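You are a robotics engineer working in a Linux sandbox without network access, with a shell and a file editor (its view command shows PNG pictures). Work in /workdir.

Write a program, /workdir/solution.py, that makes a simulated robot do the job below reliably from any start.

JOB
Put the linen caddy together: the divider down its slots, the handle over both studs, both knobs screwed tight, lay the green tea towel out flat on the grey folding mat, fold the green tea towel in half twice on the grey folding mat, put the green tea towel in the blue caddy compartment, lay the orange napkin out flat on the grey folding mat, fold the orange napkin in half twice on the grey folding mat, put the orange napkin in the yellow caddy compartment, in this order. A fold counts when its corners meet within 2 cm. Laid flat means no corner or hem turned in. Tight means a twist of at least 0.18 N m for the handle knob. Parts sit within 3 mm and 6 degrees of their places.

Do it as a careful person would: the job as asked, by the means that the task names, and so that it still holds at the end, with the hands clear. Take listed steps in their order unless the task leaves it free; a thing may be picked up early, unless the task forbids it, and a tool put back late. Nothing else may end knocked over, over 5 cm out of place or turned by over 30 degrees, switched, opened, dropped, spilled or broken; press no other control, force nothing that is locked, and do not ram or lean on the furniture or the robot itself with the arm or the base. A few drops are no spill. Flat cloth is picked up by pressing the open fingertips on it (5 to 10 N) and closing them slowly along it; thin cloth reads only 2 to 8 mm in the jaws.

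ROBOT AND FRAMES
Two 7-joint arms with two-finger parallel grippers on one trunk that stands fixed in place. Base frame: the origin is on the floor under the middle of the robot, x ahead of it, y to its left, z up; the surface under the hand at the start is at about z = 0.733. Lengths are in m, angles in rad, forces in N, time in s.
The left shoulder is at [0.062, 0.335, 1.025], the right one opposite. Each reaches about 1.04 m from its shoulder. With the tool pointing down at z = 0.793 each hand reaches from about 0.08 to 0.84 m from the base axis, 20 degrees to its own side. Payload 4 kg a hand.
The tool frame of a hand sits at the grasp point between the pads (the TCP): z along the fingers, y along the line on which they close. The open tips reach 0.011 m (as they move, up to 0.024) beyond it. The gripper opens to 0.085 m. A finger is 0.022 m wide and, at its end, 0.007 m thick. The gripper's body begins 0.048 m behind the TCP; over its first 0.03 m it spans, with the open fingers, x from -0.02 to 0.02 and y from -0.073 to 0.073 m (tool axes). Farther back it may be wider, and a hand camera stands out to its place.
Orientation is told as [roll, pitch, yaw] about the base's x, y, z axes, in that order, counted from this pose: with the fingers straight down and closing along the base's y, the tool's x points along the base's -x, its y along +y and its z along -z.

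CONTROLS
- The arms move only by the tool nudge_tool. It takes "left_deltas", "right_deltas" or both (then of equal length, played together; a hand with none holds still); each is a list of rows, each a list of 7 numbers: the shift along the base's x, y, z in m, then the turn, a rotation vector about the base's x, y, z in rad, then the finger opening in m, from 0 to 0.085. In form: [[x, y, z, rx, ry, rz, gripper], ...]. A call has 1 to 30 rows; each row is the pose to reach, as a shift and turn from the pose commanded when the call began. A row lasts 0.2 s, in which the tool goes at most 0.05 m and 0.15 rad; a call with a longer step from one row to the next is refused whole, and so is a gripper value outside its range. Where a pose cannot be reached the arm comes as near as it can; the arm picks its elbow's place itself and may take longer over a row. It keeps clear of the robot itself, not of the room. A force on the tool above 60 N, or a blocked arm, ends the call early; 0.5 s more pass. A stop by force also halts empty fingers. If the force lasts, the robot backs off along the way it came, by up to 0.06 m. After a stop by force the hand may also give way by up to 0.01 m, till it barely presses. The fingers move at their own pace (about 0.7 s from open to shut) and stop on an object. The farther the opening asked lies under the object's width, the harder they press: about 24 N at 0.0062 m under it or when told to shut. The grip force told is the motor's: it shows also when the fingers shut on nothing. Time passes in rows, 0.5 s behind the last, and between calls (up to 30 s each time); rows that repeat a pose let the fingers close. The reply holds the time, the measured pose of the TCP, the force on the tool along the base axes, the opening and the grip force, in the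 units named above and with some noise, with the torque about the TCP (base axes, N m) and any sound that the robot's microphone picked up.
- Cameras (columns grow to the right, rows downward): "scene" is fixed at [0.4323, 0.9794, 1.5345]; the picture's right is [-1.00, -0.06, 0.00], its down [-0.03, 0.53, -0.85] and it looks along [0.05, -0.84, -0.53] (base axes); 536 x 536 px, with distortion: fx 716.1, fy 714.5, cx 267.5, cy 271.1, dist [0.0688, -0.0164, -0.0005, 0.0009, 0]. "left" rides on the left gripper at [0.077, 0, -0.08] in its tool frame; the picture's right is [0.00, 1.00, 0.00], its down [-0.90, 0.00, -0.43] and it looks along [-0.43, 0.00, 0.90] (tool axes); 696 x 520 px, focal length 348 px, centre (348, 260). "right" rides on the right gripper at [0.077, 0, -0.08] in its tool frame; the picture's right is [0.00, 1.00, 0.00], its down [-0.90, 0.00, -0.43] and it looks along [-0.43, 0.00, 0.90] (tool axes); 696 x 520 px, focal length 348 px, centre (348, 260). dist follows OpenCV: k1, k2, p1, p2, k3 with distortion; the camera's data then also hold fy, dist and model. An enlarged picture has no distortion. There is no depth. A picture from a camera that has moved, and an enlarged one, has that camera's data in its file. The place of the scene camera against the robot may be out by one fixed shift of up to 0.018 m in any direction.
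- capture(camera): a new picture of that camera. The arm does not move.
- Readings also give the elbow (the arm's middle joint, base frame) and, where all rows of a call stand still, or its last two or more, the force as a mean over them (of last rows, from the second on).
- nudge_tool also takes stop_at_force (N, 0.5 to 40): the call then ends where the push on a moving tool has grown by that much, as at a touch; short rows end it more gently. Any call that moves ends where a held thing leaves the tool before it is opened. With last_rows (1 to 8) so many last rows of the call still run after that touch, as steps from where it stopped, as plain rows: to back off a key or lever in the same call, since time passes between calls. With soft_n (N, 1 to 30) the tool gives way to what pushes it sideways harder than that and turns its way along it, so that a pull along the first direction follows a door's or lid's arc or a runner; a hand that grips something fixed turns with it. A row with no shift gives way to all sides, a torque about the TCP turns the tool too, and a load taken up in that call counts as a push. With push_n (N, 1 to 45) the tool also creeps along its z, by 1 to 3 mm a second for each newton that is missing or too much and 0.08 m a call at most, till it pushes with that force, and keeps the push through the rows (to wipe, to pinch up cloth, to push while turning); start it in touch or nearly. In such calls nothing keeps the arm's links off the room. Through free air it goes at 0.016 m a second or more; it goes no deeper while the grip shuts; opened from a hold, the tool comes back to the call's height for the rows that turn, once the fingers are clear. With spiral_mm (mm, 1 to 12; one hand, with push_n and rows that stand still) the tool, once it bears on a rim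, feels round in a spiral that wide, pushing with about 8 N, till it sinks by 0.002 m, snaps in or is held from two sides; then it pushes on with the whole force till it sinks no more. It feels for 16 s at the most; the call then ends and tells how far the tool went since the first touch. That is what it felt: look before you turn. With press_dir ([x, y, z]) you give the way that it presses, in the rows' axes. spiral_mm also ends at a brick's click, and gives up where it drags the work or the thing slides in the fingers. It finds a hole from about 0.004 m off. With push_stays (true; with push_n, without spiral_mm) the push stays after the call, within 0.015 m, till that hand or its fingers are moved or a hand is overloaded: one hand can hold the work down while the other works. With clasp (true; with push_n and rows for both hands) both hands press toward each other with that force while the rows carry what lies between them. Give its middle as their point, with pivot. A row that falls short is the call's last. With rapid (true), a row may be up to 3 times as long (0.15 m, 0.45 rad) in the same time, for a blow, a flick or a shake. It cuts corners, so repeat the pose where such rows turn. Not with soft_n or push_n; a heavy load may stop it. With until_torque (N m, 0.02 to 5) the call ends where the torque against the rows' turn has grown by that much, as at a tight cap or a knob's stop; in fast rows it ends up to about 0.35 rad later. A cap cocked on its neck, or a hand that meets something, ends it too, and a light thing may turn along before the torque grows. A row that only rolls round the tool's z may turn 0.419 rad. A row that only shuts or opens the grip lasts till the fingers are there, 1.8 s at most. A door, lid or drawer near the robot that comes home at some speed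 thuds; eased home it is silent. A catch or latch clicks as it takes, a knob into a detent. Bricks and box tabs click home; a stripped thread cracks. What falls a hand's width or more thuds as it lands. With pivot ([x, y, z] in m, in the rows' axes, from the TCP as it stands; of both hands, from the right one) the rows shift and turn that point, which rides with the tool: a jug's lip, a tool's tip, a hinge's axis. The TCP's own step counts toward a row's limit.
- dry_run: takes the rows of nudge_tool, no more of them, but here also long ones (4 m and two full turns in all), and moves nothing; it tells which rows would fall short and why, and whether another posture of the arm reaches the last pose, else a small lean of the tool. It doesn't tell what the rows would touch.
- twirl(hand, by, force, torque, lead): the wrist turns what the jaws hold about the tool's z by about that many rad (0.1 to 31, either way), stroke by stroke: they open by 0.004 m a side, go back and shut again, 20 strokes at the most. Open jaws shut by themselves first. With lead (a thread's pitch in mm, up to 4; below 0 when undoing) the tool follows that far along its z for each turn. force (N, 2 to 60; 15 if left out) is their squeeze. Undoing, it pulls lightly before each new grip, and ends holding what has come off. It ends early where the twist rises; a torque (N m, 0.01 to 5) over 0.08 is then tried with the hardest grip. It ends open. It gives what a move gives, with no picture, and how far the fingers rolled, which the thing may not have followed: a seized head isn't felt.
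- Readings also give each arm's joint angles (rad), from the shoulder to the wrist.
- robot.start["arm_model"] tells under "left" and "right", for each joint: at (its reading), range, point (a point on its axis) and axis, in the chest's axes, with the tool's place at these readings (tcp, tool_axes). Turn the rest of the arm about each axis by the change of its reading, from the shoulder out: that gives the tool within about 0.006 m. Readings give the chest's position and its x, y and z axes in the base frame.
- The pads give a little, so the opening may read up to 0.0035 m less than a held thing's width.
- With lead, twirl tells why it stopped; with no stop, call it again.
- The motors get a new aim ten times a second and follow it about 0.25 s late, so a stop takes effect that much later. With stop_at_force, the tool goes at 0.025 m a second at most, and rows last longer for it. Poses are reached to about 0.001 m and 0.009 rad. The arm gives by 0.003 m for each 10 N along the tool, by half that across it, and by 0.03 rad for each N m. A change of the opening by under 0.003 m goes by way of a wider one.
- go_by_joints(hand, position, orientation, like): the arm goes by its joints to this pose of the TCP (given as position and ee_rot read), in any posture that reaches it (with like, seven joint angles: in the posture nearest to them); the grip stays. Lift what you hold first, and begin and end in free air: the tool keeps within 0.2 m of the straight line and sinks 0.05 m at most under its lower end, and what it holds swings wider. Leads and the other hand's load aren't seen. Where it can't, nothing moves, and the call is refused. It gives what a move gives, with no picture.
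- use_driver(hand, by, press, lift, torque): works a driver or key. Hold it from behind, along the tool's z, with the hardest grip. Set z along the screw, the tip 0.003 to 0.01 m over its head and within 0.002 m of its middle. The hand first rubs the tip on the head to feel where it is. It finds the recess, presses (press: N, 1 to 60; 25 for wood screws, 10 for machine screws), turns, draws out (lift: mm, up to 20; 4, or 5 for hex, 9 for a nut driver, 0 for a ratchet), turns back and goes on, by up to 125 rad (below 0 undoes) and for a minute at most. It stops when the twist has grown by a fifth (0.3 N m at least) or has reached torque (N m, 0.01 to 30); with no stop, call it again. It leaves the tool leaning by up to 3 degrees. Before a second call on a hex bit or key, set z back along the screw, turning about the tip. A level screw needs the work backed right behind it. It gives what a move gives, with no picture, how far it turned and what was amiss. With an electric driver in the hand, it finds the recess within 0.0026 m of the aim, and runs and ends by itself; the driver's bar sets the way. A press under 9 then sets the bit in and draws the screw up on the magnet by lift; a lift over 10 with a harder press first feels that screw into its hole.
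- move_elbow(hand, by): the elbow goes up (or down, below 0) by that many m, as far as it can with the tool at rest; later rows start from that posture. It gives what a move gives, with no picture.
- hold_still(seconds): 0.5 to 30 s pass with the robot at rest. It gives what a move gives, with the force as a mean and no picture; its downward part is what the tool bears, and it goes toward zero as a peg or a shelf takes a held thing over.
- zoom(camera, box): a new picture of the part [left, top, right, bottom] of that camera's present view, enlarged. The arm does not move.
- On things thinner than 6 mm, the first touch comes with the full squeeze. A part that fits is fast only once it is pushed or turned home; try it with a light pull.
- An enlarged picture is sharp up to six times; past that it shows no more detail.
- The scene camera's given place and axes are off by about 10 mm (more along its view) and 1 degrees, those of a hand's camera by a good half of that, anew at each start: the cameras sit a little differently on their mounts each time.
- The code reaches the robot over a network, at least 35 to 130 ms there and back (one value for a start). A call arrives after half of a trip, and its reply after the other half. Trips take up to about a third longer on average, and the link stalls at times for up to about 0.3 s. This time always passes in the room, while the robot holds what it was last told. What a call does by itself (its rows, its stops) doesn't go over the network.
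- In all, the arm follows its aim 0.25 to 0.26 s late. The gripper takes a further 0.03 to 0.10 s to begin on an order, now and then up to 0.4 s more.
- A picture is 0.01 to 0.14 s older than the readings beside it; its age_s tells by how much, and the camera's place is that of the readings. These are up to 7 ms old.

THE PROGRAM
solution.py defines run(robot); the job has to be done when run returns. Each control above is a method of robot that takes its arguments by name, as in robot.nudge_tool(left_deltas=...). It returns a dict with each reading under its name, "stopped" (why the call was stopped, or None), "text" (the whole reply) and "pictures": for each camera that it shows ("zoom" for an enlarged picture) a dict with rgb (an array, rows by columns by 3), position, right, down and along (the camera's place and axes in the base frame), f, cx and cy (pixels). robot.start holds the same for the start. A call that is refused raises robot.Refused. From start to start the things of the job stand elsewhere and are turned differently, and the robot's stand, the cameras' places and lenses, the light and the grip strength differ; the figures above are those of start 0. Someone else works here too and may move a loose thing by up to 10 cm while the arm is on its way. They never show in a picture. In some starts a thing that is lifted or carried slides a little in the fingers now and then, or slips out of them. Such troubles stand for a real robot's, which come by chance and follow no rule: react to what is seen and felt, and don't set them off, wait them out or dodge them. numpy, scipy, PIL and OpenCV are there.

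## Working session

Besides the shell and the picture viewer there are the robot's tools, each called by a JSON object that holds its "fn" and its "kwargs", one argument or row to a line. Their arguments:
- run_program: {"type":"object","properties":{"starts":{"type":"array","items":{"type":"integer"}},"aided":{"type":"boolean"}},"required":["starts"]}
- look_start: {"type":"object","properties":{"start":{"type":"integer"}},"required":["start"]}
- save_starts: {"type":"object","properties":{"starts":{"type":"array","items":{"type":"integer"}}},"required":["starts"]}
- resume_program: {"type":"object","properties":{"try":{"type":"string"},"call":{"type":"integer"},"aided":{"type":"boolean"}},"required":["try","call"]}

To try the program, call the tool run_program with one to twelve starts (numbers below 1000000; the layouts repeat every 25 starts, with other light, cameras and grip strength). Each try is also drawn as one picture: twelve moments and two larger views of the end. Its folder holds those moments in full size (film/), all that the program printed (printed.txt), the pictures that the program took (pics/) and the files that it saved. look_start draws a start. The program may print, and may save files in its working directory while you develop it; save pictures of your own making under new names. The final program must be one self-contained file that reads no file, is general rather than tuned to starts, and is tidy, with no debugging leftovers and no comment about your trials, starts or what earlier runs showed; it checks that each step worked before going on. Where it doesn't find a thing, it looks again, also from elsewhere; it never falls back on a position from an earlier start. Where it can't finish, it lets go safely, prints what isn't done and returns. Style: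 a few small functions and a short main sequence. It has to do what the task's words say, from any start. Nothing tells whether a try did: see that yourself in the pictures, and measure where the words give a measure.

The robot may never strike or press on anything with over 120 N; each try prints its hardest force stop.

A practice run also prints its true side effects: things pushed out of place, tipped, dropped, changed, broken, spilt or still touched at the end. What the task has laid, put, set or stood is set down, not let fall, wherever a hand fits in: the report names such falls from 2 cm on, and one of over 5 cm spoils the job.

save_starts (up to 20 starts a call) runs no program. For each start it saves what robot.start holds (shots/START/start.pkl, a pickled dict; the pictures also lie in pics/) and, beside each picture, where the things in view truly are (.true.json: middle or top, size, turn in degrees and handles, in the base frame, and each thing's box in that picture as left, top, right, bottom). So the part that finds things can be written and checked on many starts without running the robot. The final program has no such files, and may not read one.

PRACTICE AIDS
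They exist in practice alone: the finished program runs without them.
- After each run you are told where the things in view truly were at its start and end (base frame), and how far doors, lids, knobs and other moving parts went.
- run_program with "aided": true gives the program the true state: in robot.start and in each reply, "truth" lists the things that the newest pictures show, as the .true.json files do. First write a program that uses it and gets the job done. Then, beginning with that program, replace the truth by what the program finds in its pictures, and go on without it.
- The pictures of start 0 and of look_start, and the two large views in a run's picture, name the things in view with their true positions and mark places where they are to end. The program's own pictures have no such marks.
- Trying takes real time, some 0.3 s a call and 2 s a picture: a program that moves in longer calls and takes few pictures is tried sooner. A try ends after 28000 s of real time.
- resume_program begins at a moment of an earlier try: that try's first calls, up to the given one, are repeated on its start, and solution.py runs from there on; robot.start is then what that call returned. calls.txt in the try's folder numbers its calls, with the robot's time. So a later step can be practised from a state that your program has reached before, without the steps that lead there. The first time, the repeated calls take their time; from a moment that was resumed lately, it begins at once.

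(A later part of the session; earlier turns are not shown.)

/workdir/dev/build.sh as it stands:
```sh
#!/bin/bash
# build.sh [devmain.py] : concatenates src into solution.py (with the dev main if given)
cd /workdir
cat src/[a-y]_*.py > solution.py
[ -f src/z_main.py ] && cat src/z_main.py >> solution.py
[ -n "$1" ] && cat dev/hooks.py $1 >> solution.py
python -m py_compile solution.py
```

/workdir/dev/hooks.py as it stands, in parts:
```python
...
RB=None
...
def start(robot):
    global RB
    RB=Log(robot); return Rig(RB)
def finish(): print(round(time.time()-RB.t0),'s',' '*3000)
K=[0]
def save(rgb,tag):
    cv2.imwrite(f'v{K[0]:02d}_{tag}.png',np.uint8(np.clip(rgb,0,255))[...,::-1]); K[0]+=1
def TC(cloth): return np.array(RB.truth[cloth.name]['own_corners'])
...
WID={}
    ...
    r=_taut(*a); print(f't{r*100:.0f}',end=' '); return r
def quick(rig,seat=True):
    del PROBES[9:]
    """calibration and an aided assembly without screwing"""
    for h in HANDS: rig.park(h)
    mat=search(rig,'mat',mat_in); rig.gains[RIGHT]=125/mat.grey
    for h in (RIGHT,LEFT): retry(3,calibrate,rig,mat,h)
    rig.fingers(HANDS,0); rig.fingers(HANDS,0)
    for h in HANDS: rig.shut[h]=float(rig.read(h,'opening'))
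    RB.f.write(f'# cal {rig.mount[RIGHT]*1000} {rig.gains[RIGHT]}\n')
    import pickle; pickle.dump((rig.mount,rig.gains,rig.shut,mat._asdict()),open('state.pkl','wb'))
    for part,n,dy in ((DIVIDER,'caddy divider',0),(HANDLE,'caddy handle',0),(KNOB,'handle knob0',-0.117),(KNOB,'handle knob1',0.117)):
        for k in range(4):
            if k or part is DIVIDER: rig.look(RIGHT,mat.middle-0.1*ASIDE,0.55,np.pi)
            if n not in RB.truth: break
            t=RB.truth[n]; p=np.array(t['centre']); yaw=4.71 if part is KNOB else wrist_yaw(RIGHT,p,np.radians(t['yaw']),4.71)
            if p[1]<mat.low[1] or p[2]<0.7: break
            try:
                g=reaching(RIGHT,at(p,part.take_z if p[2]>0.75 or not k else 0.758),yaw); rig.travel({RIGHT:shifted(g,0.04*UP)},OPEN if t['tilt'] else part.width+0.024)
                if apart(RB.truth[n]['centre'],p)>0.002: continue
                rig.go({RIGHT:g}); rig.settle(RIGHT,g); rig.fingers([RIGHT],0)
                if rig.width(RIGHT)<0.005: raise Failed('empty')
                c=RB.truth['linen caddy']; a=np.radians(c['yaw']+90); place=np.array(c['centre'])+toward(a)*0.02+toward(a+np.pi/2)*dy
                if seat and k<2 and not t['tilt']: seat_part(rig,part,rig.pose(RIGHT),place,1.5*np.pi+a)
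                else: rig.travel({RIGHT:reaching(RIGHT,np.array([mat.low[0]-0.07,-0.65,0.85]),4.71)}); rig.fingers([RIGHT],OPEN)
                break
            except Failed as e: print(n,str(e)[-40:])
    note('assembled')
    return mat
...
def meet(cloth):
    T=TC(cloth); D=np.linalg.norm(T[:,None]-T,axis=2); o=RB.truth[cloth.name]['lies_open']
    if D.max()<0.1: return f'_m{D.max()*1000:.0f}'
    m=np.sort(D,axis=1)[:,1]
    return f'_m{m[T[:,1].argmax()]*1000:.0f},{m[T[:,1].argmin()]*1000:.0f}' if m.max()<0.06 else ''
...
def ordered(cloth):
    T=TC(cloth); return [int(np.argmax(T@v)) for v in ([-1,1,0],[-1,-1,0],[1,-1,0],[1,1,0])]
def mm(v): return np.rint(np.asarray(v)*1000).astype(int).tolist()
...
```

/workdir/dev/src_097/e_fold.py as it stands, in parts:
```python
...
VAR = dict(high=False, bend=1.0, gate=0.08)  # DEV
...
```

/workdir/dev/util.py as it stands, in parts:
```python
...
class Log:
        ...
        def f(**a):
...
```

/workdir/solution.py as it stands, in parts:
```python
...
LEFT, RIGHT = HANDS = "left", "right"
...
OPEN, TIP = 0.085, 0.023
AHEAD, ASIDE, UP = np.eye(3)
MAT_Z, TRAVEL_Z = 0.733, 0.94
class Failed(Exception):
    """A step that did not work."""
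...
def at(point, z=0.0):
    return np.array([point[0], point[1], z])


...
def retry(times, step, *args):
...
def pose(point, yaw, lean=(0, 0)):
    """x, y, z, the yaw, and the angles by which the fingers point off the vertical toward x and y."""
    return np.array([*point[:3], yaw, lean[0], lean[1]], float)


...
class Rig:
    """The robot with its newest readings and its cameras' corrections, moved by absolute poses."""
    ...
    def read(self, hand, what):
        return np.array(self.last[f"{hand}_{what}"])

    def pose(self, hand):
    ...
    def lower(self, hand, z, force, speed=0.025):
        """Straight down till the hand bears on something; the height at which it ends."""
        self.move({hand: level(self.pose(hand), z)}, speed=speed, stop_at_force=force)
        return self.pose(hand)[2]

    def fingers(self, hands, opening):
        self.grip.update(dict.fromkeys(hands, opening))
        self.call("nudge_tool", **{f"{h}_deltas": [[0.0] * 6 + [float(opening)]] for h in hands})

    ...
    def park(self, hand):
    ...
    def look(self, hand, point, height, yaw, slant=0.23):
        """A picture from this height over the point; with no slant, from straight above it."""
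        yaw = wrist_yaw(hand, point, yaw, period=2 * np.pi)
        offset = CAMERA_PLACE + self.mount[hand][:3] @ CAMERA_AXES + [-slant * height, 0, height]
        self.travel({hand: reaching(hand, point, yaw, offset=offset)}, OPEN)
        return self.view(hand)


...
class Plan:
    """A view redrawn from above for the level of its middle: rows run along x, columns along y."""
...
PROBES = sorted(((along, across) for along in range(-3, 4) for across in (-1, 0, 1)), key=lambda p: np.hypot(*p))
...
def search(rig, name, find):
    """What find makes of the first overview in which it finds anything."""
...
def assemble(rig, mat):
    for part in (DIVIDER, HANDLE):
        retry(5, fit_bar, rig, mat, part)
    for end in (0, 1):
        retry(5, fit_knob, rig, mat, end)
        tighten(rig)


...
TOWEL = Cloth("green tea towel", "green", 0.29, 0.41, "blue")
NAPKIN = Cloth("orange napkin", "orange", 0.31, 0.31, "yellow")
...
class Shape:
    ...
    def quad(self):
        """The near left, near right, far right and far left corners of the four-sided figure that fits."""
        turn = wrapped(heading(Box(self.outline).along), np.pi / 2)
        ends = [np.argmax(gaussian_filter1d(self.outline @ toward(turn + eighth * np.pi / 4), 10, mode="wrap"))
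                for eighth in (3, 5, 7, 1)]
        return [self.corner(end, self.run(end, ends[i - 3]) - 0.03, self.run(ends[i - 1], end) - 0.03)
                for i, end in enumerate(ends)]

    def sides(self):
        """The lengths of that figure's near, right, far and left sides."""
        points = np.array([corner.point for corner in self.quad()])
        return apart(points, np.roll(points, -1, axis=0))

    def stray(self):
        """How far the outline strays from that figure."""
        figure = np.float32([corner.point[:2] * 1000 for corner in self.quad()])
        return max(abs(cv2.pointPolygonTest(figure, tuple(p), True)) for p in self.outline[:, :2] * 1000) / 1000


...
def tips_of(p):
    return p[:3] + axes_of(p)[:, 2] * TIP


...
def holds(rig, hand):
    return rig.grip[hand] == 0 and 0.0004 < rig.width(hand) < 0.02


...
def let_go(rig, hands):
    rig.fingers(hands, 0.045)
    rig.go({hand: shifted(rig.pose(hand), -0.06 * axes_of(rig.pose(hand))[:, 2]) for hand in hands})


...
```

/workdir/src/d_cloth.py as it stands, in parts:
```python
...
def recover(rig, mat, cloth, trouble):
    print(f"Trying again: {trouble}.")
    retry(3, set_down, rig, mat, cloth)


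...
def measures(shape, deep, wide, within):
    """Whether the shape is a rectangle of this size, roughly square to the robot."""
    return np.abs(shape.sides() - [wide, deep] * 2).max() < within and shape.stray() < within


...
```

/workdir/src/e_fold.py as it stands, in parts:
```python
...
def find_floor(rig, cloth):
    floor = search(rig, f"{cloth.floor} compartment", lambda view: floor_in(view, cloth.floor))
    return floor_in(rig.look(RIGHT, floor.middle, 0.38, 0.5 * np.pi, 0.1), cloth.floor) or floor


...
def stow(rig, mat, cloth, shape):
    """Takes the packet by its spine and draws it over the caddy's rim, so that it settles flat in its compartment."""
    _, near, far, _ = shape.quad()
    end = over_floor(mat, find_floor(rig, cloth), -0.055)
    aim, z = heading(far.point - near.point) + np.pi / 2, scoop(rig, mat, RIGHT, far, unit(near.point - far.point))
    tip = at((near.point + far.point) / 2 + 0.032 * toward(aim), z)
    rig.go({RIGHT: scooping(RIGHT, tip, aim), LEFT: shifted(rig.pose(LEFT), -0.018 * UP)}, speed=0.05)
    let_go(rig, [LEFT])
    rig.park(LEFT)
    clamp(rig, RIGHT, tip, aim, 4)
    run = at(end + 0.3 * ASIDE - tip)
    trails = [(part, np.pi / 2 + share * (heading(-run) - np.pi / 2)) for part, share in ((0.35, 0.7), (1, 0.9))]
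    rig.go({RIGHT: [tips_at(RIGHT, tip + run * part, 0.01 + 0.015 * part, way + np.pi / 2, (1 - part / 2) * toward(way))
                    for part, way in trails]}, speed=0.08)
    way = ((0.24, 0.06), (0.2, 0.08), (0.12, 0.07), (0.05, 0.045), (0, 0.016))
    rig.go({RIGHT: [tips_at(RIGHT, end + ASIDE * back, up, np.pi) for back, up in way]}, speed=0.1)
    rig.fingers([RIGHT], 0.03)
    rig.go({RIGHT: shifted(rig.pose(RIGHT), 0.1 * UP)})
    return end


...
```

View /workdir/view/a.png

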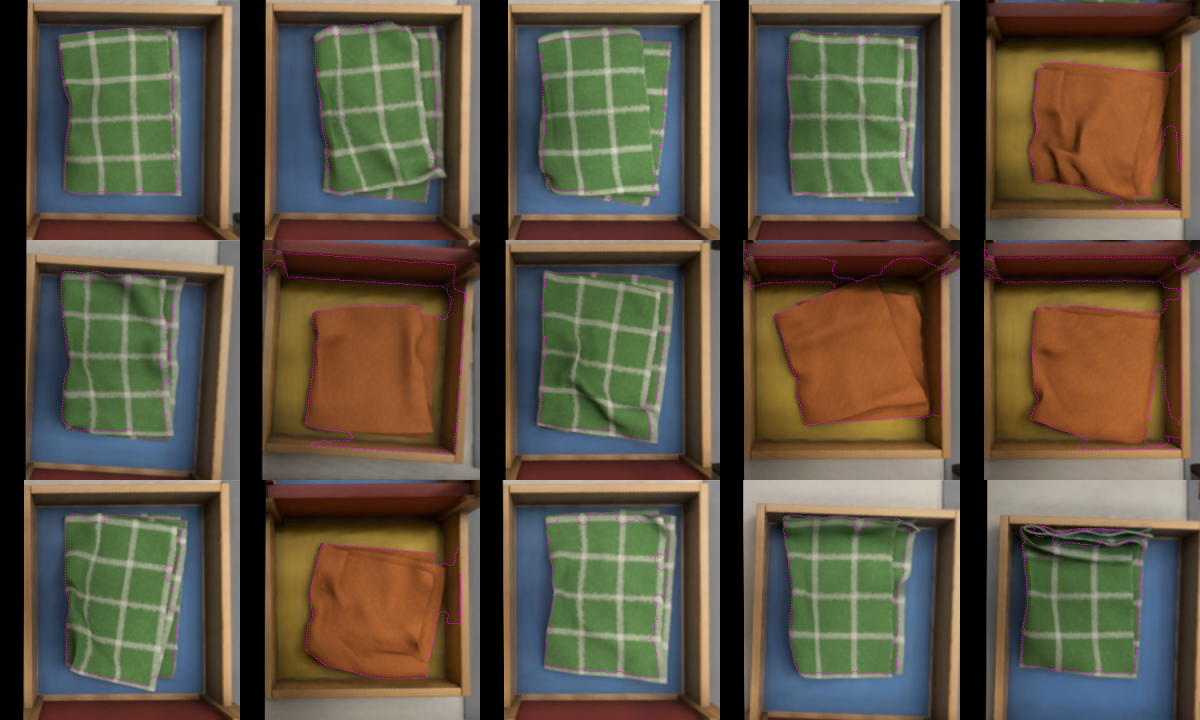

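```bash
cd /workdir && cat > src/z_main.py <<'E'


# ---------------------------------------------------------------- the job

def get_ready(rig):
    """Finds the mat, and calibrates the hands' cameras and fingers."""
    for hand in HANDS:
        rig.park(hand)
    mat = search(rig, "folding mat", mat_in)
    rig.gains[RIGHT] = 125 / mat.grey
    for hand in (RIGHT, LEFT):
        retry(3, calibrate, rig, mat, hand)
    for _ in range(2):
        rig.fingers(HANDS, 0)
    rig.shut = {hand: rig.read(hand, "opening") for hand in HANDS}
    return mat


def checked(rig, mat, cloth, shape, step, size):
    """Does a step that is to leave a rectangle of this size; again, if it fails and leaves the cloth as it was."""
    before = shape.sides()[1::2].mean(), shape.sides()[::2].mean()
    for _ in range(3):
        try:
            near, expected = step(rig, mat, cloth, shape), size
        except Failed as trouble:
            near, expected = shape.middle, before
            recover(rig, mat, cloth, trouble)
        if expected is None:
            return None
        shape = find_cloth(rig, mat, cloth, near)
        if not measures(shape, *expected, 0.025):
            break
        if expected is size:
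            return shape
    raise Failed(f"the {cloth.name} is not neatly folded")


def put_away(rig, mat, cloth):
    length, width = cloth.length / 2, cloth.width / 2
    shape = lay_flat(rig, mat, cloth)
    for step, size in ((fold_hanging, (length, 2 * width)), (turn_sideways, (2 * width, length)),
                       (fold_over, (width, length)), (turn_back, (length, width)), (stow, None)):
        shape = checked(rig, mat, cloth, shape, step, size)


def stand_clear(rig):
    """Sets down whatever is still held, and takes the hands away."""
    for hand in HANDS:
        if holds(rig, hand):
            rig.lower(hand, MAT_Z + TIP + 0.005, 3)
    let_go(rig, HANDS)
    for hand in HANDS:
        rig.park(hand)


def run(robot):
    rig, undone = Rig(robot), ["the caddy", f"the {TOWEL.name}", f"the {NAPKIN.name}"]
    try:
        mat = get_ready(rig)
        assemble(rig, mat)
        for cloth in (TOWEL, NAPKIN):
            undone.pop(0)
            retry(4, put_away, rig, mat, cloth)
        print("The caddy is put together, with the tea towel and the napkin folded in it.")
    except Failed as trouble:
        print(f"Not done: {', '.join(undone)}; {trouble}.")
    try:
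        retry(3, stand_clear, rig)
    except Failed as trouble:
        print(f"The hands may not be clear: {trouble}.")
E
cat > dev/m_full.py <<'E'
import json, random, builtins
LIMIT=2500; MORE=1750; REAL=True
class Stop(Exception): pass
def print(*a,**k):
    if 'file' not in k and not (len(a)>2 and str(a[-1]).isspace()):
        if str(a[0]).startswith('Trying again'): a=(f'<{RB.n} {a[0][14:75]}>',); k=dict(end=' ')
        with open('out.txt','a') as f: builtins.print(*a,**k,file=f)
    else: builtins.print(*a,**k)
def rec(**k):
    with open('rec.jsonl','a') as f: f.write(json.dumps(dict(k,n=RB.n,pic=K[0]-1,t=RB.t,**globals().get('VAR',{})))+'\n')
def closeup(rig,cloth,point,tag,h=0.3,half=0.14):
    v=rig.look(RIGHT,point,h,np.pi/2,0.2); pl=Plan(v,point,half,half/280)
    pickle.dump(dict(pic=v.picture,mount=rig.mount[RIGHT],gains=rig.gains[RIGHT],point=point,truth=RB.truth[cloth.name],cloth=tuple(cloth)),open(f'c{K[0]:02d}.pkl','wb'))
    save(pl.rgb,tag+meet(cloth))
ORD=[None]
def rel(cloth): T=TC(cloth)[ORD[0]]; return mm(T[[3,2,1]]-T[0]) if np.ptp(T,axis=0).max()<0.12 else mm([T[3]-T[0],T[2]-T[1]])
_ready,_asm,_flat,_checked,_clamp,_fc,_smooth,_draw=get_ready,assemble,lay_flat,checked,clamp,find_cloth,smooth,draw_out
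def find_cloth(*a):
    if time.time()-RB.t0>LIMIT: raise Stop
    return _fc(*a)
def smooth(*a): print('S',end=''); return _smooth(*a)
def draw_out(*a): print('D',end=''); return _draw(*a)
def clamp(rig,hand,*a):
    try: _clamp(rig,hand,*a)
    finally: WID['c']=round(float(rig.width(hand))*1000,1); print(f'c{WID["c"]}',end=' ')
def lay_flat(rig,mat,cloth):
    if 'CHOICES' in globals(): VAR.update({k:random.choice(v) for k,v in CHOICES.items()})
    k0=K[0]; print('\n'+cloth.colour,end=' '); shape=_flat(rig,mat,cloth); o=ORD[0]=ordered(cloth); print('FLAT',end=' ')
    rec(what='flat',cloth=cloth.colour,looks=K[0]-k0,o=RB.truth[cloth.name]['lies_open'],top=mm(RB.truth[cloth.name]['top_z']-MAT_Z),rel=mm(TC(cloth)[o]-[c.point for c in shape.quad()]),sides=mm(shape.sides()))
    return shape
def checked(rig,mat,cloth,shape,step,size):
    print(step.__name__[-4:].upper(),end=' '); WID.clear(); n0=RB.n; new=None; ok=False
    try: new=_checked(rig,mat,cloth,shape,step,size); ok=True
    finally:
        if ok and step is stow: closeup(rig,cloth,at(tips_of(rig.pose(RIGHT)),0.742)+0.05*ASIDE,'IN'); print('IN',meet(cloth),end=' ')
        if ok and step is fold_over: closeup(rig,cloth,at(new.quad()[3].point,0.74),'F',0.16,0.06)
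        rec(what=step.__name__,ok=ok,n0=n0,cloth=cloth.colour,rel=rel(cloth),m=meet(cloth),w=dict(WID),top=mm(RB.truth[cloth.name]['top_z']-MAT_Z),**(dict(sides=mm(new.sides()),stray=mm(new.stray())) if new else {}))
    return new
def run(robot):
    rig=start(robot)
    try:
        if REAL:
            mat=get_ready(rig); pickle.dump((rig.mount,rig.gains,rig.shut,mat._asdict()),open('state.pkl','wb'))
            try: assemble(rig,mat); print('ASM',RB.n,RB.t)
            except Failed as e:
                print('ASMFAIL',e); v=rig.look(RIGHT,mat.middle-0.2*ASIDE,0.5,np.pi/2); save(v.rgb,'asm'); tidy(rig,mat)
        else: mat=quick(rig)
        for cloth in (TOWEL,NAPKIN): retry(4,put_away,rig,mat,cloth)
        print('DONE',RB.t)
        for cloth in (NAPKIN,TOWEL,NAPKIN):
            if time.time()-RB.t0<MORE: retry(3,take_out,rig,mat,cloth,find_floor(rig,cloth)); retry(4,put_away,rig,mat,cloth)
        stand_clear(rig)
    except Stop: print('TIME')
    except Exception: print(traceback.format_exc(chain=False)[-500:])
    finish()
E
python - <<'E'
s=open('/workdir/dev/hooks.py').read()
a=s.index('def quick'); b=s.index('    for part,n,dy in')
s=s[:a]+'''def quick(rig):
    mat=get_ready(rig); pickle.dump((rig.mount,rig.gains,rig.shut,mat._asdict()),open('state.pkl','wb'))
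    return tidy(rig,mat)
def tidy(rig,mat,seat=True):
    del PROBES[9:]
'''+s[b:]
open('/workdir/dev/hooks.py','w').write(s)
E
dev/build.sh dev/m_full.py && python -m pyflakes solution.py 2>/dev/null | grep -v redefinition | head; sed -n '/^def scoop(/,/^def find_floor/p' src/e_fold.py | grep -n "PEEK\|VAR"
```

```text
(no output)
```

{"fn": "run_program", "kwargs": {
  "starts": [100,101,103,106,107,109,111,113,115,118,120,124],
  "aided": true
}}

```text
start 100: the program ran to its end; ended at 2319 s after 823 calls; force stops 1, the hardest at 66 N; side effects: none; picture: runs/098_start100/film.png
truly, at the start (base frame, m): caddy divider middle [0.62, -0.285, 0.761], turned -97.0 degrees; caddy handle middle [0.44, -0.12, 0.741], turned 177.0 degrees; handle knob middle [0.746, -0.272, 0.744], turned -176.0 degrees; handle knob middle [0.509, -0.248, 0.744], turned 71.0 degrees; green tea towel middle [0.402, 0.168, 0.746], its own corners [[0.376, 0.258, 0.731], [0.34, 0.185, 0.733], [0.513, 0.074, 0.731], [0.547, 0.149, 0.732]], 29% lying open; grey folding mat top [0.55, -0.185, 0.733], turned -90.0 degrees; blue caddy compartment top [0.429, -0.545, 0.736], turned -90.0 degrees; orange napkin middle [0.663, 0.147, 0.747], its own corners [[0.707, 0.174, 0.731], [0.751, 0.106, 0.731], [0.601, 0.043, 0.731], [0.611, 0.263, 0.731]], 33% lying open; yellow caddy compartment top [0.672, -0.545, 0.736], turned -90.0 degrees; linen caddy middle [0.54, -0.545, 0.805], turned -90.0 degrees; fountain tower middle [0.49, 0.378, 0.797], turned -90.0 degrees; fountain auger middle [0.585, 0.398, 0.819], turned -90.0 degrees; small tier middle [0.375, 0.393, 0.743], turned -90.0 degrees; peg stand middle [0.585, 0.398, 0.741], turned -90.0 degrees
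truly, at the end (base frame, m): caddy divider middle [0.561, -0.543, 0.764], turned -90.0 degrees; caddy handle middle [0.562, -0.542, 0.858], turned 90.0 degrees; handle knob middle [0.56, -0.426, 0.877], turned -133.0 degrees; handle knob middle [0.562, -0.66, 0.877], turned 111.0 degrees; green tea towel middle [0.576, -0.151, 0.737], its own corners [[0.773, -0.259, 0.745], [0.757, -0.005, 0.749], [0.365, -0.024, 0.734], [0.39, -0.306, 0.742]], 94% lying open; grey folding mat top [0.55, -0.185, 0.733], turned -90.0 degrees; blue caddy compartment top [0.429, -0.543, 0.736], turned -90.0 degrees; orange napkin middle [0.703, -0.194, 0.74], its own corners [[0.562, -0.276, 0.734], [0.647, -0.258, 0.734], [0.829, -0.239, 0.735], [0.61, -0.169, 0.741]], 32% lying open; yellow caddy compartment top [0.672, -0.542, 0.736], turned -90.0 degrees; linen caddy middle [0.541, -0.543, 0.805], turned -90.0 degrees; fountain auger middle [0.585, 0.398, 0.819], turned -90.0 degrees; peg stand middle [0.585, 0.398, 0.741], turned -90.0 degrees

start 101: the program ran to its end; ended at 1365 s after 462 calls; force stops 5, the hardest at 87 N; side effects: none; picture: runs/098_start101/film.png
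truly, at the start (base frame, m): caddy divider middle [0.493, -0.099, 0.761], turned -91.0 degrees; caddy handle middle [0.757, -0.306, 0.741], turned -20.0 degrees; handle knob middle [0.567, -0.368, 0.744], turned -116.0 degrees; handle knob middle [0.688, -0.186, 0.744], turned 131.0 degrees; green tea towel middle [0.49, 0.17, 0.748], its own corners [[0.483, 0.249, 0.731], [0.437, 0.199, 0.742], [0.561, 0.04, 0.734], [0.613, 0.138, 0.731]], 28% lying open; grey folding mat top [0.65, -0.185, 0.733], turned -90.0 degrees; blue caddy compartment top [0.529, -0.545, 0.736], turned -90.0 degrees; orange napkin middle [0.811, 0.152, 0.746], its own corners [[0.842, 0.184, 0.731], [0.9, 0.121, 0.731], [0.824, 0.076, 0.731], [0.718, 0.269, 0.731]], 35% lying open; yellow caddy compartment top [0.772, -0.545, 0.736], turned -90.0 degrees; fountain tower middle [0.59, 0.378, 0.797], turned -90.0 degrees; fountain auger middle [0.685, 0.398, 0.819], turned -90.0 degrees; small tier middle [0.475, 0.393, 0.743], turned -90.0 degrees; linen caddy middle [0.64, -0.545, 0.805], turned -90.0 degrees; peg stand middle [0.685, 0.398, 0.741], turned -90.0 degrees; medium tier middle [0.575, 0.483, 0.743], turned -90.0 degrees
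truly, at the end (base frame, m): caddy divider middle [0.659, -0.548, 0.764], turned -90.0 degrees; caddy handle middle [0.659, -0.547, 0.858], turned -90.0 degrees; handle knob middle [0.66, -0.43, 0.877], turned -69.0 degrees; handle knob middle [0.658, -0.664, 0.877], turned 169.0 degrees; green tea towel middle [0.588, -0.167, 0.741], its own corners [[0.646, -0.172, 0.734], [0.481, -0.035, 0.74], [0.465, -0.055, 0.734], [0.632, -0.214, 0.734]], 33% lying open; grey folding mat top [0.65, -0.185, 0.733], turned -90.0 degrees; blue caddy compartment top [0.528, -0.546, 0.736], turned -90.0 degrees; orange napkin middle [0.811, 0.152, 0.746], its own corners [[0.842, 0.184, 0.731], [0.9, 0.121, 0.731], [0.824, 0.076, 0.731], [0.718, 0.269, 0.731]], 35% lying open; yellow caddy compartment top [0.771, -0.548, 0.736], turned -90.0 degrees; fountain crown middle [0.45, 0.498, 0.742], turned -90.0 degrees; small tier middle [0.475, 0.393, 0.743], turned -90.0 degrees; fountain tower middle [0.59, 0.378, 0.797], turned -90.0 degrees; tier spacer middle [0.44, 0.593, 0.738], turned -90.0 degrees; medium tier middle [0.575, 0.483, 0.743], turned -90.0 degrees; tier spacer middle [0.44, 0.673, 0.738], turned -90.0 degrees

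start 103: the program ran to its end; ended at 2307 s after 830 calls; force stops 0; side effects: none; picture: runs/098_start103/film.png
truly, at the start (base frame, m): caddy divider middle [0.616, -0.199, 0.761], turned 92.0 degrees; caddy handle middle [0.417, -0.148, 0.741], turned -90.0 degrees; handle knob middle [0.462, -0.345, 0.744], turned -47.0 degrees; handle knob middle [0.624, -0.361, 0.744], turned -37.0 degrees; green tea towel middle [0.408, 0.165, 0.746], its own corners [[0.402, 0.256, 0.731], [0.363, 0.202, 0.735], [0.502, 0.066, 0.731], [0.533, 0.121, 0.732]], 28% lying open; grey folding mat top [0.55, -0.185, 0.733], turned -90.0 degrees; blue caddy compartment top [0.429, -0.545, 0.736], turned -90.0 degrees; orange napkin middle [0.716, 0.169, 0.75], its own corners [[0.747, 0.2, 0.73], [0.798, 0.142, 0.758], [0.791, 0.128, 0.751], [0.62, 0.226, 0.731]], 23% lying open; yellow caddy compartment top [0.672, -0.545, 0.736], turned -90.0 degrees; linen caddy middle [0.54, -0.545, 0.805], turned -90.0 degrees; fountain tower middle [0.49, 0.378, 0.797], turned -90.0 degrees; fountain auger middle [0.585, 0.398, 0.819], turned -90.0 degrees
truly, at the end (base frame, m): caddy divider middle [0.574, -0.547, 0.764], turned 88.0 degrees; caddy handle middle [0.574, -0.548, 0.858], turned -92.0 degrees; handle knob middle [0.57, -0.664, 0.877], turned -11.0 degrees; handle knob middle [0.577, -0.43, 0.877], turned -94.0 degrees; green tea towel middle [0.638, -0.145, 0.738], its own corners [[0.421, -0.075, 0.734], [0.648, 0.08, 0.747], [0.616, -0.202, 0.735], [0.677, -0.324, 0.735]], 72% lying open; grey folding mat top [0.55, -0.185, 0.733], turned -90.0 degrees; blue caddy compartment top [0.442, -0.543, 0.736], turned -92.0 degrees; orange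 napkin middle [0.712, 0.175, 0.749], its own corners [[0.747, 0.2, 0.731], [0.794, 0.124, 0.76], [0.767, 0.109, 0.74], [0.62, 0.226, 0.731]], 24% lying open; yellow caddy compartment top [0.685, -0.551, 0.736], turned -92.0 degrees; linen caddy middle [0.554, -0.547, 0.805], turned -92.0 degrees; fountain auger middle [0.585, 0.398, 0.819], turned -90.0 degrees; peg stand middle [0.585, 0.398, 0.741], turned -90.0 degrees

start 106: the program ran to its end; ended at 1989 s after 698 calls; force stops 0; side effects: none; picture: runs/098_start106/film.png
truly, at the start (base frame, m): caddy divider middle [0.769, -0.275, 0.761], turned -43.0 degrees; caddy handle middle [0.668, -0.131, 0.741], turned -6.0 degrees; handle knob middle [0.518, -0.296, 0.744], turned 41.0 degrees; handle knob middle [0.634, -0.26, 0.744], turned 119.0 degrees; green tea towel middle [0.492, 0.18, 0.747], its own corners [[0.475, 0.269, 0.731], [0.44, 0.197, 0.732], [0.589, 0.089, 0.731], [0.626, 0.186, 0.732]], 28% lying open; grey folding mat top [0.65, -0.185, 0.733], turned -90.0 degrees; blue caddy compartment top [0.529, -0.545, 0.736], turned -90.0 degrees; orange napkin middle [0.76, 0.183, 0.749], its own corners [[0.788, 0.201, 0.73], [0.819, 0.133, 0.734], [0.832, 0.182, 0.75], [0.663, 0.271, 0.731]], 24% lying open; yellow caddy compartment top [0.772, -0.545, 0.736], turned -90.0 degrees; fountain tower middle [0.59, 0.378, 0.797], turned -90.0 degrees; linen caddy middle [0.64, -0.545, 0.805], turned -90.0 degrees
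truly, at the end (base frame, m): caddy divider middle [0.661, -0.543, 0.764], turned -90.0 degrees; caddy handle middle [0.661, -0.544, 0.858], turned -89.0 degrees; handle knob middle [0.661, -0.427, 0.877], turned 78.0 degrees; handle knob middle [0.662, -0.661, 0.877], turned 163.0 degrees; green tea towel middle [0.594, -0.158, 0.74], its own corners [[0.475, -0.025, 0.734], [0.672, -0.143, 0.75], [0.706, -0.2, 0.746], [0.495, -0.082, 0.74]], 35% lying open; grey folding mat top [0.65, -0.185, 0.733], turned -90.0 degrees; blue caddy compartment top [0.53, -0.544, 0.736], turned -90.0 degrees; orange napkin middle [0.76, 0.183, 0.749], its own corners [[0.788, 0.201, 0.73], [0.819, 0.133, 0.734], [0.832, 0.182, 0.75], [0.663, 0.271, 0.731]], 24% lying open; yellow caddy compartment top [0.773, -0.543, 0.736], turned -90.0 degrees; fountain crown middle [0.45, 0.498, 0.742], turned -90.0 degrees; small tier middle [0.475, 0.393, 0.743], turned -90.0 degrees; fountain tower middle [0.59, 0.378, 0.797], turned -90.0 degrees; tier spacer middle [0.44, 0.593, 0.738], turned -90.0 degrees; medium tier middle [0.575, 0.483, 0.743], turned -90.0 degrees; tier spacer middle [0.44, 0.673, 0.738], turned -90.0 degrees

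start 107: the program ran to its end; ended at 2348 s after 879 calls; force stops 0; side effects: none; picture: runs/098_start107/film.png
truly, at the start (base frame, m): caddy divider middle [0.564, -0.271, 0.761], turned -97.0 degrees; caddy handle middle [0.43, -0.231, 0.741], turned -78.0 degrees; handle knob middle [0.334, -0.358, 0.744], turned -124.0 degrees; handle knob middle [0.668, -0.239, 0.744], turned 10.0 degrees; green tea towel middle [0.318, 0.119, 0.748], its own corners [[0.287, 0.209, 0.731], [0.264, 0.139, 0.733], [0.431, 0.074, 0.731], [0.446, 0.096, 0.734]], 25% lying open; grey folding mat top [0.5, -0.185, 0.733], turned -90.0 degrees; blue caddy compartment top [0.379, -0.545, 0.736], turned -90.0 degrees; orange napkin middle [0.617, 0.185, 0.747], its own corners [[0.651, 0.217, 0.73], [0.685, 0.138, 0.741], [0.636, 0.083, 0.736], [0.532, 0.274, 0.73]], 26% lying open; yellow caddy compartment top [0.622, -0.545, 0.736], turned -90.0 degrees; linen caddy middle [0.49, -0.545, 0.805], turned -90.0 degrees; fountain tower middle [0.44, 0.378, 0.797], turned -90.0 degrees; fountain auger middle [0.535, 0.398, 0.819], turned -90.0 degrees
truly, at the end (base frame, m): caddy divider middle [0.509, -0.545, 0.764], turned -91.0 degrees; caddy handle middle [0.51, -0.545, 0.858], turned -91.0 degrees; handle knob middle [0.512, -0.427, 0.877], turned -98.0 degrees; handle knob middle [0.507, -0.661, 0.877], turned 55.0 degrees; green tea towel middle [0.372, -0.567, 0.741], its own corners [[0.28, -0.484, 0.737], [0.284, -0.528, 0.742], [0.272, -0.507, 0.737], [0.273, -0.503, 0.751]], 27% lying open; grey folding mat top [0.5, -0.185, 0.733], turned -90.0 degrees; blue caddy compartment top [0.378, -0.541, 0.736], turned -91.0 degrees;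 orange napkin middle [0.442, -0.053, 0.737], its own corners [[0.372, 0.019, 0.735], [0.369, 0.015, 0.734], [0.359, 0.008, 0.735], [0.358, 0.004, 0.734]], 26% lying open; yellow caddy compartment top [0.621, -0.547, 0.736], turned -91.0 degrees; linen caddy middle [0.49, -0.544, 0.805], turned -91.0 degrees; fountain tower middle [0.44, 0.378, 0.797], turned -90.0 degrees; fountain auger middle [0.535, 0.398, 0.819], turned -90.0 degrees; medium tier middle [0.425, 0.483, 0.743], turned -90.0 degrees; small tier middle [0.325, 0.393, 0.743], turned -90.0 degrees; fountain crown middle [0.3, 0.498, 0.742], turned -90.0 degrees

start 109: the program ran to its end; ended at 2307 s after 871 calls; force stops 0; side effects: none; picture: runs/098_start109/film.png
truly, at the start (base frame, m): caddy divider middle [0.718, -0.275, 0.761], turned 72.0 degrees; caddy handle middle [0.589, -0.363, 0.741], turned -67.0 degrees; handle knob middle [0.374, -0.433, 0.744], turned -52.0 degrees; handle knob middle [0.489, -0.448, 0.744], turned -150.0 degrees; green tea towel middle [0.375, 0.083, 0.747], its own corners [[0.39, 0.169, 0.731], [0.328, 0.125, 0.741], [0.415, -0.046, 0.731], [0.496, 0.021, 0.731]], 27% lying open; grey folding mat top [0.55, -0.285, 0.733], turned -90.0 degrees; blue caddy compartment top [0.429, -0.645, 0.736], turned -90.0 degrees; orange napkin middle [0.705, 0.073, 0.749], its own corners [[0.728, 0.104, 0.731], [0.787, 0.076, 0.76], [0.766, 0.039, 0.745], [0.589, 0.104, 0.731]], 27% lying open; yellow caddy compartment top [0.672, -0.645, 0.736], turned -90.0 degrees; fountain tower middle [0.49, 0.278, 0.797], turned -90.0 degrees; fountain auger middle [0.585, 0.298, 0.819], turned -90.0 degrees; linen caddy middle [0.54, -0.645,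 0.805], turned -90.0 degrees; peg stand middle [0.585, 0.298, 0.741], turned -90.0 degrees; small tier middle [0.375, 0.293, 0.743], turned -90.0 degrees
truly, at the end (base frame, m): caddy divider middle [0.569, -0.652, 0.764], turned 88.0 degrees; caddy handle middle [0.57, -0.654, 0.858], turned -93.0 degrees; handle knob middle [0.575, -0.536, 0.877], turned -16.0 degrees; handle knob middle [0.564, -0.77, 0.877], turned -101.0 degrees; green tea towel middle [0.431, -0.671, 0.74], its own corners [[0.328, -0.613, 0.739], [0.348, -0.58, 0.743], [0.346, -0.582, 0.743], [0.329, -0.618, 0.737]], 28% lying open; grey folding mat top [0.55, -0.285, 0.733], turned -90.0 degrees; blue caddy compartment top [0.438, -0.647, 0.736], turned -93.0 degrees; orange napkin middle [0.616, -0.279, 0.741], its own corners [[0.681, -0.438, 0.736], [0.493, -0.204, 0.753], [0.66, -0.123, 0.734], [0.646, -0.364, 0.759]], 38% lying open; yellow caddy compartment top [0.681, -0.658, 0.736], turned -93.0 degrees; linen caddy middle [0.549, -0.652, 0.805], turned -93.0 degrees; fountain crown middle [0.35, 0.398, 0.742], turned -90.0 degrees; tier spacer middle [0.34, 0.493, 0.738], turned -90.0 degrees; fountain base middle [0.49, 0.533, 0.772], turned -90.0 degrees; fountain tower middle [0.49, 0.278, 0.797], turned -90.0 degrees; tier spacer middle [0.34, 0.573, 0.738], turned -90.0 degrees; medium tier middle [0.475, 0.383, 0.743], turned -90.0 degrees

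start 111: the program ran to its end; ended at 2488 s after 972 calls; force stops 0; side effects: none; picture: runs/098_start111/film.png
truly, at the start (base frame, m): caddy divider middle [0.327, -0.205, 0.761], turned 87.0 degrees; caddy handle middle [0.584, -0.222, 0.741], turned 6.0 degrees; handle knob middle [0.362, -0.456, 0.744], turned 138.0 degrees; handle knob middle [0.505, -0.376, 0.744], turned 36.0 degrees; green tea towel middle [0.294, 0.027, 0.747], its own corners [[0.287, 0.116, 0.731], [0.251, 0.057, 0.733], [0.389, -0.057, 0.734], [0.313, 0.005, 0.781]], 26% lying open; grey folding mat top [0.5, -0.285, 0.733], turned -90.0 degrees; blue caddy compartment top [0.378, -0.645, 0.736], turned -90.0 degrees; orange napkin middle [0.58, 0.085, 0.746], its own corners [[0.623, 0.095, 0.732], [0.668, 0.046, 0.734], [0.582, -0.029, 0.731], [0.518, 0.2, 0.732]], 31% lying open; yellow caddy compartment top [0.621, -0.645, 0.736], turned -90.0 degrees; linen caddy middle [0.49, -0.645, 0.805], turned -90.0 degrees; fountain tower middle [0.44, 0.278, 0.797], turned -90.0 degrees; fountain auger middle [0.535, 0.297, 0.819], turned -90.0 degrees
truly, at the end (base frame, m): caddy divider middle [0.519, -0.649, 0.764], turned 88.0 degrees; caddy handle middle [0.519, -0.648, 0.858], turned 89.0 degrees; handle knob middle [0.523, -0.531, 0.877], turned 174.0 degrees; handle knob middle [0.516, -0.765, 0.877], turned 87.0 degrees; green tea towel middle [0.521, -0.245, 0.735], its own corners [[0.315, -0.392, 0.734], [0.335, -0.125, 0.743], [0.726, -0.103, 0.734], [0.717, -0.379, 0.743]], 98% lying open; grey folding mat top [0.5, -0.285, 0.733], turned -90.0 degrees; blue caddy compartment top [0.388, -0.644, 0.736], turned -92.0 degrees; orange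 napkin middle [0.582, 0.081, 0.744], its own corners [[0.626, 0.095, 0.731], [0.668, 0.046, 0.732], [0.588, -0.033, 0.731], [0.507, 0.191, 0.732]], 31% lying open; yellow caddy compartment top [0.631, -0.651, 0.736], turned -92.0 degrees; linen caddy middle [0.499, -0.648, 0.805], turned -92.0 degrees; fountain auger middle [0.535, 0.297, 0.819], turned -90.0 degrees; peg stand middle [0.535, 0.297, 0.741], turned -90.0 degrees

start 113: the program ran to its end; ended at 2301 s after 871 calls; force stops 0; side effects: none; picture: runs/098_start113/film.png
truly, at the start (base frame, m): caddy divider middle [0.807, -0.251, 0.761], turned 108.0 degrees; caddy handle middle [0.673, -0.198, 0.741], turned -82.0 degrees; handle knob middle [0.495, -0.312, 0.744], turned 7.0 degrees; handle knob middle [0.539, -0.108, 0.744], turned -45.0 degrees; green tea towel middle [0.46, 0.109, 0.749], its own corners [[0.414, 0.198, 0.731], [0.39, 0.12, 0.735], [0.566, 0.042, 0.734], [0.525, 0.144, 0.746]], 26% lying open; grey folding mat top [0.6, -0.185, 0.733], turned -90.0 degrees; blue caddy compartment top [0.479, -0.545, 0.736], turned -90.0 degrees; orange napkin middle [0.727, 0.17, 0.747], its own corners [[0.776, 0.181, 0.731], [0.76, 0.088, 0.766], [0.756, 0.096, 0.74], [0.664, 0.256, 0.731]], 25% lying open; yellow caddy compartment top [0.722, -0.545, 0.736], turned -90.0 degrees; fountain tower middle [0.54, 0.378, 0.797], turned -90.0 degrees; linen caddy middle [0.59, -0.545, 0.805], turned -90.0 degrees; small tier middle [0.425, 0.393, 0.743], turned -90.0 degrees; fountain auger middle [0.635, 0.398, 0.819], turned -90.0 degrees
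truly, at the end (base frame, m): caddy divider middle [0.611, -0.553, 0.764], turned 92.0 degrees; caddy handle middle [0.61, -0.553, 0.858], turned -88.0 degrees; handle knob middle [0.607, -0.435, 0.877], turned 49.0 degrees; handle knob middle [0.614, -0.669, 0.877], turned -2.0 degrees; green tea towel middle [0.47, -0.58, 0.74], its own corners [[0.37, -0.528, 0.738], [0.379, -0.505, 0.745], [0.366, -0.506, 0.74], [0.374, -0.529, 0.737]], 28% lying open; grey folding mat top [0.6, -0.185, 0.733], turned -90.0 degrees; blue caddy compartment top [0.479, -0.555, 0.736], turned -88.0 degrees; orange napkin middle [0.661, -0.226, 0.75], its own corners [[0.676, -0.155, 0.745], [0.566, -0.195, 0.773], [0.636, -0.237, 0.774], [0.655, -0.27, 0.734]], 24% lying open; yellow caddy compartment top [0.722, -0.549, 0.736], turned -88.0 degrees; linen caddy middle [0.591, -0.552, 0.805], turned -88.0 degrees; fountain tower middle [0.54, 0.378, 0.797], turned -90.0 degrees; fountain crown middle [0.4, 0.498, 0.742], turned -90.0 degrees; small tier middle [0.425, 0.393, 0.743], turned -90.0 degrees; medium tier middle [0.525, 0.483, 0.743], turned -90.0 degrees; fountain auger middle [0.635, 0.398, 0.819], turned -90.0 degrees; fountain base middle [0.54, 0.633, 0.772], turned -90.0 degrees

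start 115: the program ran to its end; ended at 2226 s after 827 calls; force stops 2, the hardest at 68 N; side effects: none; picture: runs/098_start115/film.png
truly, at the start (base frame, m): caddy divider middle [0.619, -0.182, 0.761], turned -44.0 degrees; caddy handle middle [0.37, -0.377, 0.741], turned -4.0 degrees; handle knob middle [0.474, -0.316, 0.744], turned -44.0 degrees; handle knob middle [0.348, -0.285, 0.744], turned -94.0 degrees; green tea towel middle [0.368, 0.146, 0.747], its own corners [[0.34, 0.234, 0.731], [0.311, 0.163, 0.734], [0.455, 0.081, 0.731], [0.469, 0.148, 0.731]], 27% lying open; grey folding mat top [0.5, -0.235, 0.733], turned -90.0 degrees; blue caddy compartment top [0.378, -0.595, 0.736], turned -90.0 degrees; orange napkin middle [0.636, 0.104, 0.747], its own corners [[0.688, 0.111, 0.731], [0.719, 0.053, 0.733], [0.629, 0.016, 0.731], [0.563, 0.201, 0.731]], 29% lying open; yellow caddy compartment top [0.621, -0.595, 0.736], turned -90.0 degrees; linen caddy middle [0.49, -0.595, 0.805], turned -90.0 degrees; fountain tower middle [0.44, 0.328, 0.797], turned -90.0 degrees; fountain auger middle [0.535, 0.347, 0.819], turned -90.0 degrees
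truly, at the end (base frame, m): caddy divider middle [0.523, -0.596, 0.764], turned -93.0 degrees; caddy handle middle [0.523, -0.595, 0.858], turned -93.0 degrees; handle knob middle [0.516, -0.713, 0.877], turned -10.0 degrees; handle knob middle [0.529, -0.479, 0.877], turned -61.0 degrees; green tea towel middle [0.468, -0.192, 0.735], its own corners [[0.322, -0.394, 0.734], [0.597, -0.39, 0.734], [0.617, 0.007, 0.742], [0.363, -0.015, 0.751]], 97% lying open; grey folding mat top [0.5, -0.235, 0.733], turned -90.0 degrees; blue caddy compartment top [0.391, -0.589, 0.736], turned -93.0 degrees; orange napkin middle [0.636, 0.107, 0.747], its own corners [[0.688, 0.111, 0.731], [0.719, 0.053, 0.732], [0.641, 0.027, 0.731], [0.562, 0.202, 0.731]], 29% lying open; yellow caddy compartment top [0.634, -0.602, 0.736], turned -93.0 degrees; linen caddy middle [0.503, -0.595, 0.805], turned -93.0 degrees

start 118: the program ran to its end; ended at 2335 s after 843 calls; force stops 1, the hardest at 60 N; side effects: none; picture: runs/098_start118/film.png
truly, at the start (base frame, m): caddy divider middle [0.667, -0.311, 0.761], turned 86.0 degrees; caddy handle middle [0.563, -0.224, 0.741], turned -112.0 degrees; handle knob middle [0.515, -0.396, 0.744], turned 141.0 degrees; handle knob middle [0.457, -0.306, 0.744], turned 106.0 degrees; green tea towel middle [0.394, 0.093, 0.746], its own corners [[0.374, 0.182, 0.731], [0.339, 0.116, 0.732], [0.481, 0.004, 0.731], [0.53, 0.047, 0.731]], 29% lying open; grey folding mat top [0.55, -0.235, 0.733], turned -90.0 degrees; blue caddy compartment top [0.428, -0.595, 0.736], turned -90.0 degrees; orange napkin middle [0.637, 0.137, 0.749], its own corners [[0.676, 0.165, 0.73], [0.726, 0.102, 0.731],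 [0.64, 0.072, 0.731], [0.557, 0.252, 0.731]], 31% lying open; yellow caddy compartment top [0.671, -0.595, 0.736], turned -90.0 degrees; fountain tower middle [0.49, 0.328, 0.797], turned -90.0 degrees; fountain auger middle [0.585, 0.347, 0.819], turned -90.0 degrees; linen caddy middle [0.54, -0.595, 0.805], turned -90.0 degrees; peg stand middle [0.585, 0.347, 0.741], turned -90.0 degrees; small tier middle [0.375, 0.343, 0.743], turned -90.0 degrees
truly, at the end (base frame, m): caddy divider middle [0.559, -0.594, 0.764], turned 90.0 degrees; caddy handle middle [0.559, -0.595, 0.858], turned -90.0 degrees; handle knob middle [0.559, -0.477, 0.877], turned 19.0 degrees; handle knob middle [0.559, -0.711, 0.877], turned 143.0 degrees; green tea towel middle [0.418, -0.622, 0.742], its own corners [[0.318, -0.559, 0.737], [0.324, -0.531, 0.741], [0.361, -0.543, 0.745], [0.433, -0.592, 0.737]], 27% lying open; grey folding mat top [0.55, -0.235, 0.733], turned -90.0 degrees; blue caddy compartment top [0.427, -0.594, 0.736], turned -90.0 degrees; orange napkin middle [0.628, -0.245, 0.741], its own corners [[0.665, -0.284, 0.734], [0.468, -0.218, 0.743], [0.655, -0.037, 0.738], [0.723, -0.273, 0.734]], 47% lying open; yellow caddy compartment top [0.67, -0.595, 0.736], turned -90.0 degrees; linen caddy middle [0.539, -0.594, 0.805], turned -90.0 degrees; peg stand middle [0.585, 0.347, 0.741], turned -90.0 degrees; fountain tower middle [0.49, 0.328, 0.797], turned -90.0 degrees

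start 120: the program ran to its end; ended at 2322 s after 949 calls; force stops 0; side effects: none; picture: runs/098_start120/film.png
truly, at the start (base frame, m): caddy divider middle [0.577, -0.195, 0.761], turned 94.0 degrees; caddy handle middle [0.329, -0.192, 0.741], turned -100.0 degrees; handle knob middle [0.443, -0.158, 0.744], turned 69.0 degrees; handle knob middle [0.432, -0.334, 0.744], turned -70.0 degrees; green tea towel middle [0.351, 0.122, 0.747], its own corners [[0.333, 0.21, 0.731], [0.307, 0.143, 0.731], [0.44, 0.016, 0.731], [0.489, 0.082, 0.732]], 29% lying open; grey folding mat top [0.5, -0.235, 0.733], turned -90.0 degrees; blue caddy compartment top [0.378, -0.595, 0.736], turned -90.0 degrees; orange napkin middle [0.65, 0.127, 0.746], its own corners [[0.686, 0.145, 0.731], [0.724, 0.081, 0.736], [0.712, 0.067, 0.735], [0.568, 0.227, 0.731]], 28% lying open; yellow caddy compartment top [0.621, -0.595, 0.736], turned -90.0 degrees; linen caddy middle [0.49, -0.595, 0.805], turned -90.0 degrees; fountain tower middle [0.44, 0.328, 0.797], turned -90.0 degrees; small tier middle [0.325, 0.343, 0.743], turned -90.0 degrees; fountain auger middle [0.535, 0.347, 0.819], turned -90.0 degrees; peg stand middle [0.535, 0.347, 0.741], turned -90.0 degrees
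truly, at the end (base frame, m): caddy divider middle [0.541, -0.588, 0.764], turned 88.0 degrees; caddy handle middle [0.54, -0.588, 0.858], turned -92.0 degrees; handle knob middle [0.537, -0.704, 0.877], turned 110.0 degrees; handle knob middle [0.544, -0.47, 0.877], turned -38.0 degrees; green tea towel middle [0.62, -0.253, 0.75], its own corners [[0.576, -0.355, 0.744], [0.643, -0.309, 0.75], [0.536, -0.181, 0.749], [0.591, -0.327, 0.739]], 19% lying open; grey folding mat top [0.5, -0.235, 0.733], turned -90.0 degrees; blue caddy compartment top [0.409, -0.583, 0.736], turned -92.0 degrees; orange napkin middle [0.65, 0.126, 0.745], its own corners [[0.686, 0.146, 0.731], [0.723, 0.081, 0.739], [0.713, 0.063, 0.737], [0.568, 0.227, 0.731]], 28% lying open; linen caddy middle [0.521, -0.587, 0.805], turned -92.0 degrees; fountain tower middle [0.44, 0.328, 0.797], turned -90.0 degrees; fountain auger middle [0.535, 0.347, 0.819], turned -90.0 degrees; fountain crown middle [0.3, 0.448, 0.742], turned -90.0 degrees; medium tier middle [0.425, 0.433, 0.743], turned -90.0 degrees; fountain base middle [0.44, 0.583, 0.772], turned -90.0 degrees

start 124: the program ran to its end; ended at 2652 s after 997 calls; force stops 0; side effects: none; picture: runs/098_start124/film.png
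truly, at the start (base frame, m): caddy divider middle [0.645, -0.16, 0.761], turned 147.0 degrees; caddy handle middle [0.414, -0.155, 0.741], turned -30.0 degrees; handle knob middle [0.332, -0.352, 0.744], turned -146.0 degrees; handle knob middle [0.492, -0.401, 0.744], turned 118.0 degrees; green tea towel middle [0.388, 0.107, 0.747], its own corners [[0.349, 0.188, 0.731], [0.322, 0.125, 0.734], [0.5, 0.054, 0.731], [0.518, 0.113, 0.731]], 26% lying open; grey folding mat top [0.55, -0.235, 0.733], turned -90.0 degrees; blue caddy compartment top [0.429, -0.595, 0.736], turned -90.0 degrees; orange napkin middle [0.677, 0.109, 0.746], its own corners [[0.714, 0.123, 0.731], [0.763, 0.078, 0.735], [0.672, 0.038, 0.731], [0.609, 0.224, 0.731]], 32% lying open; yellow caddy compartment top [0.672, -0.595, 0.736], turned -90.0 degrees; linen caddy middle [0.54, -0.595, 0.805], turned -90.0 degrees; fountain tower middle [0.49, 0.328, 0.797], turned -90.0 degrees; small tier middle [0.375, 0.343, 0.743], turned -90.0 degrees; fountain auger middle [0.585, 0.348, 0.819], turned -90.0 degrees
truly, at the end (base frame, m): caddy divider middle [0.56, -0.591, 0.764], turned 88.0 degrees; caddy handle middle [0.559, -0.59, 0.858], turned -91.0 degrees; handle knob middle [0.563, -0.474, 0.877], turned -107.0 degrees; handle knob middle [0.556, -0.708, 0.877], turned -10.0 degrees; green tea towel middle [0.427, -0.612, 0.741], its own corners [[0.305, -0.58, 0.737], [0.332, -0.546, 0.754], [0.325, -0.552, 0.738], [0.336, -0.549, 0.737]], 27% lying open; grey folding mat top [0.55, -0.235, 0.733], turned -90.0 degrees; blue caddy compartment top [0.428, -0.587, 0.736], turned -92.0 degrees; orange napkin middle [0.554, -0.22, 0.734], its own corners [[0.689, -0.054,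 0.744], [0.403, -0.093, 0.734], [0.413, -0.384, 0.734], [0.674, -0.322, 0.734]], 97% lying open; yellow caddy compartment top [0.671, -0.594, 0.736], turned -92.0 degrees; linen caddy middle [0.539, -0.59, 0.805], turned -92.0 degrees; fountain tower middle [0.49, 0.328, 0.797], turned -90.0 degrees; fountain crown middle [0.35, 0.448, 0.742], turned -90.0 degrees; tier spacer middle [0.34, 0.543, 0.738], turned -90.0 degrees; small tier middle [0.375, 0.343, 0.743], turned -90.0 degrees; medium tier middle [0.475, 0.433, 0.743], turned -90.0 degrees; fountain base middle [0.49, 0.583, 0.772], turned -90.0 degrees
```

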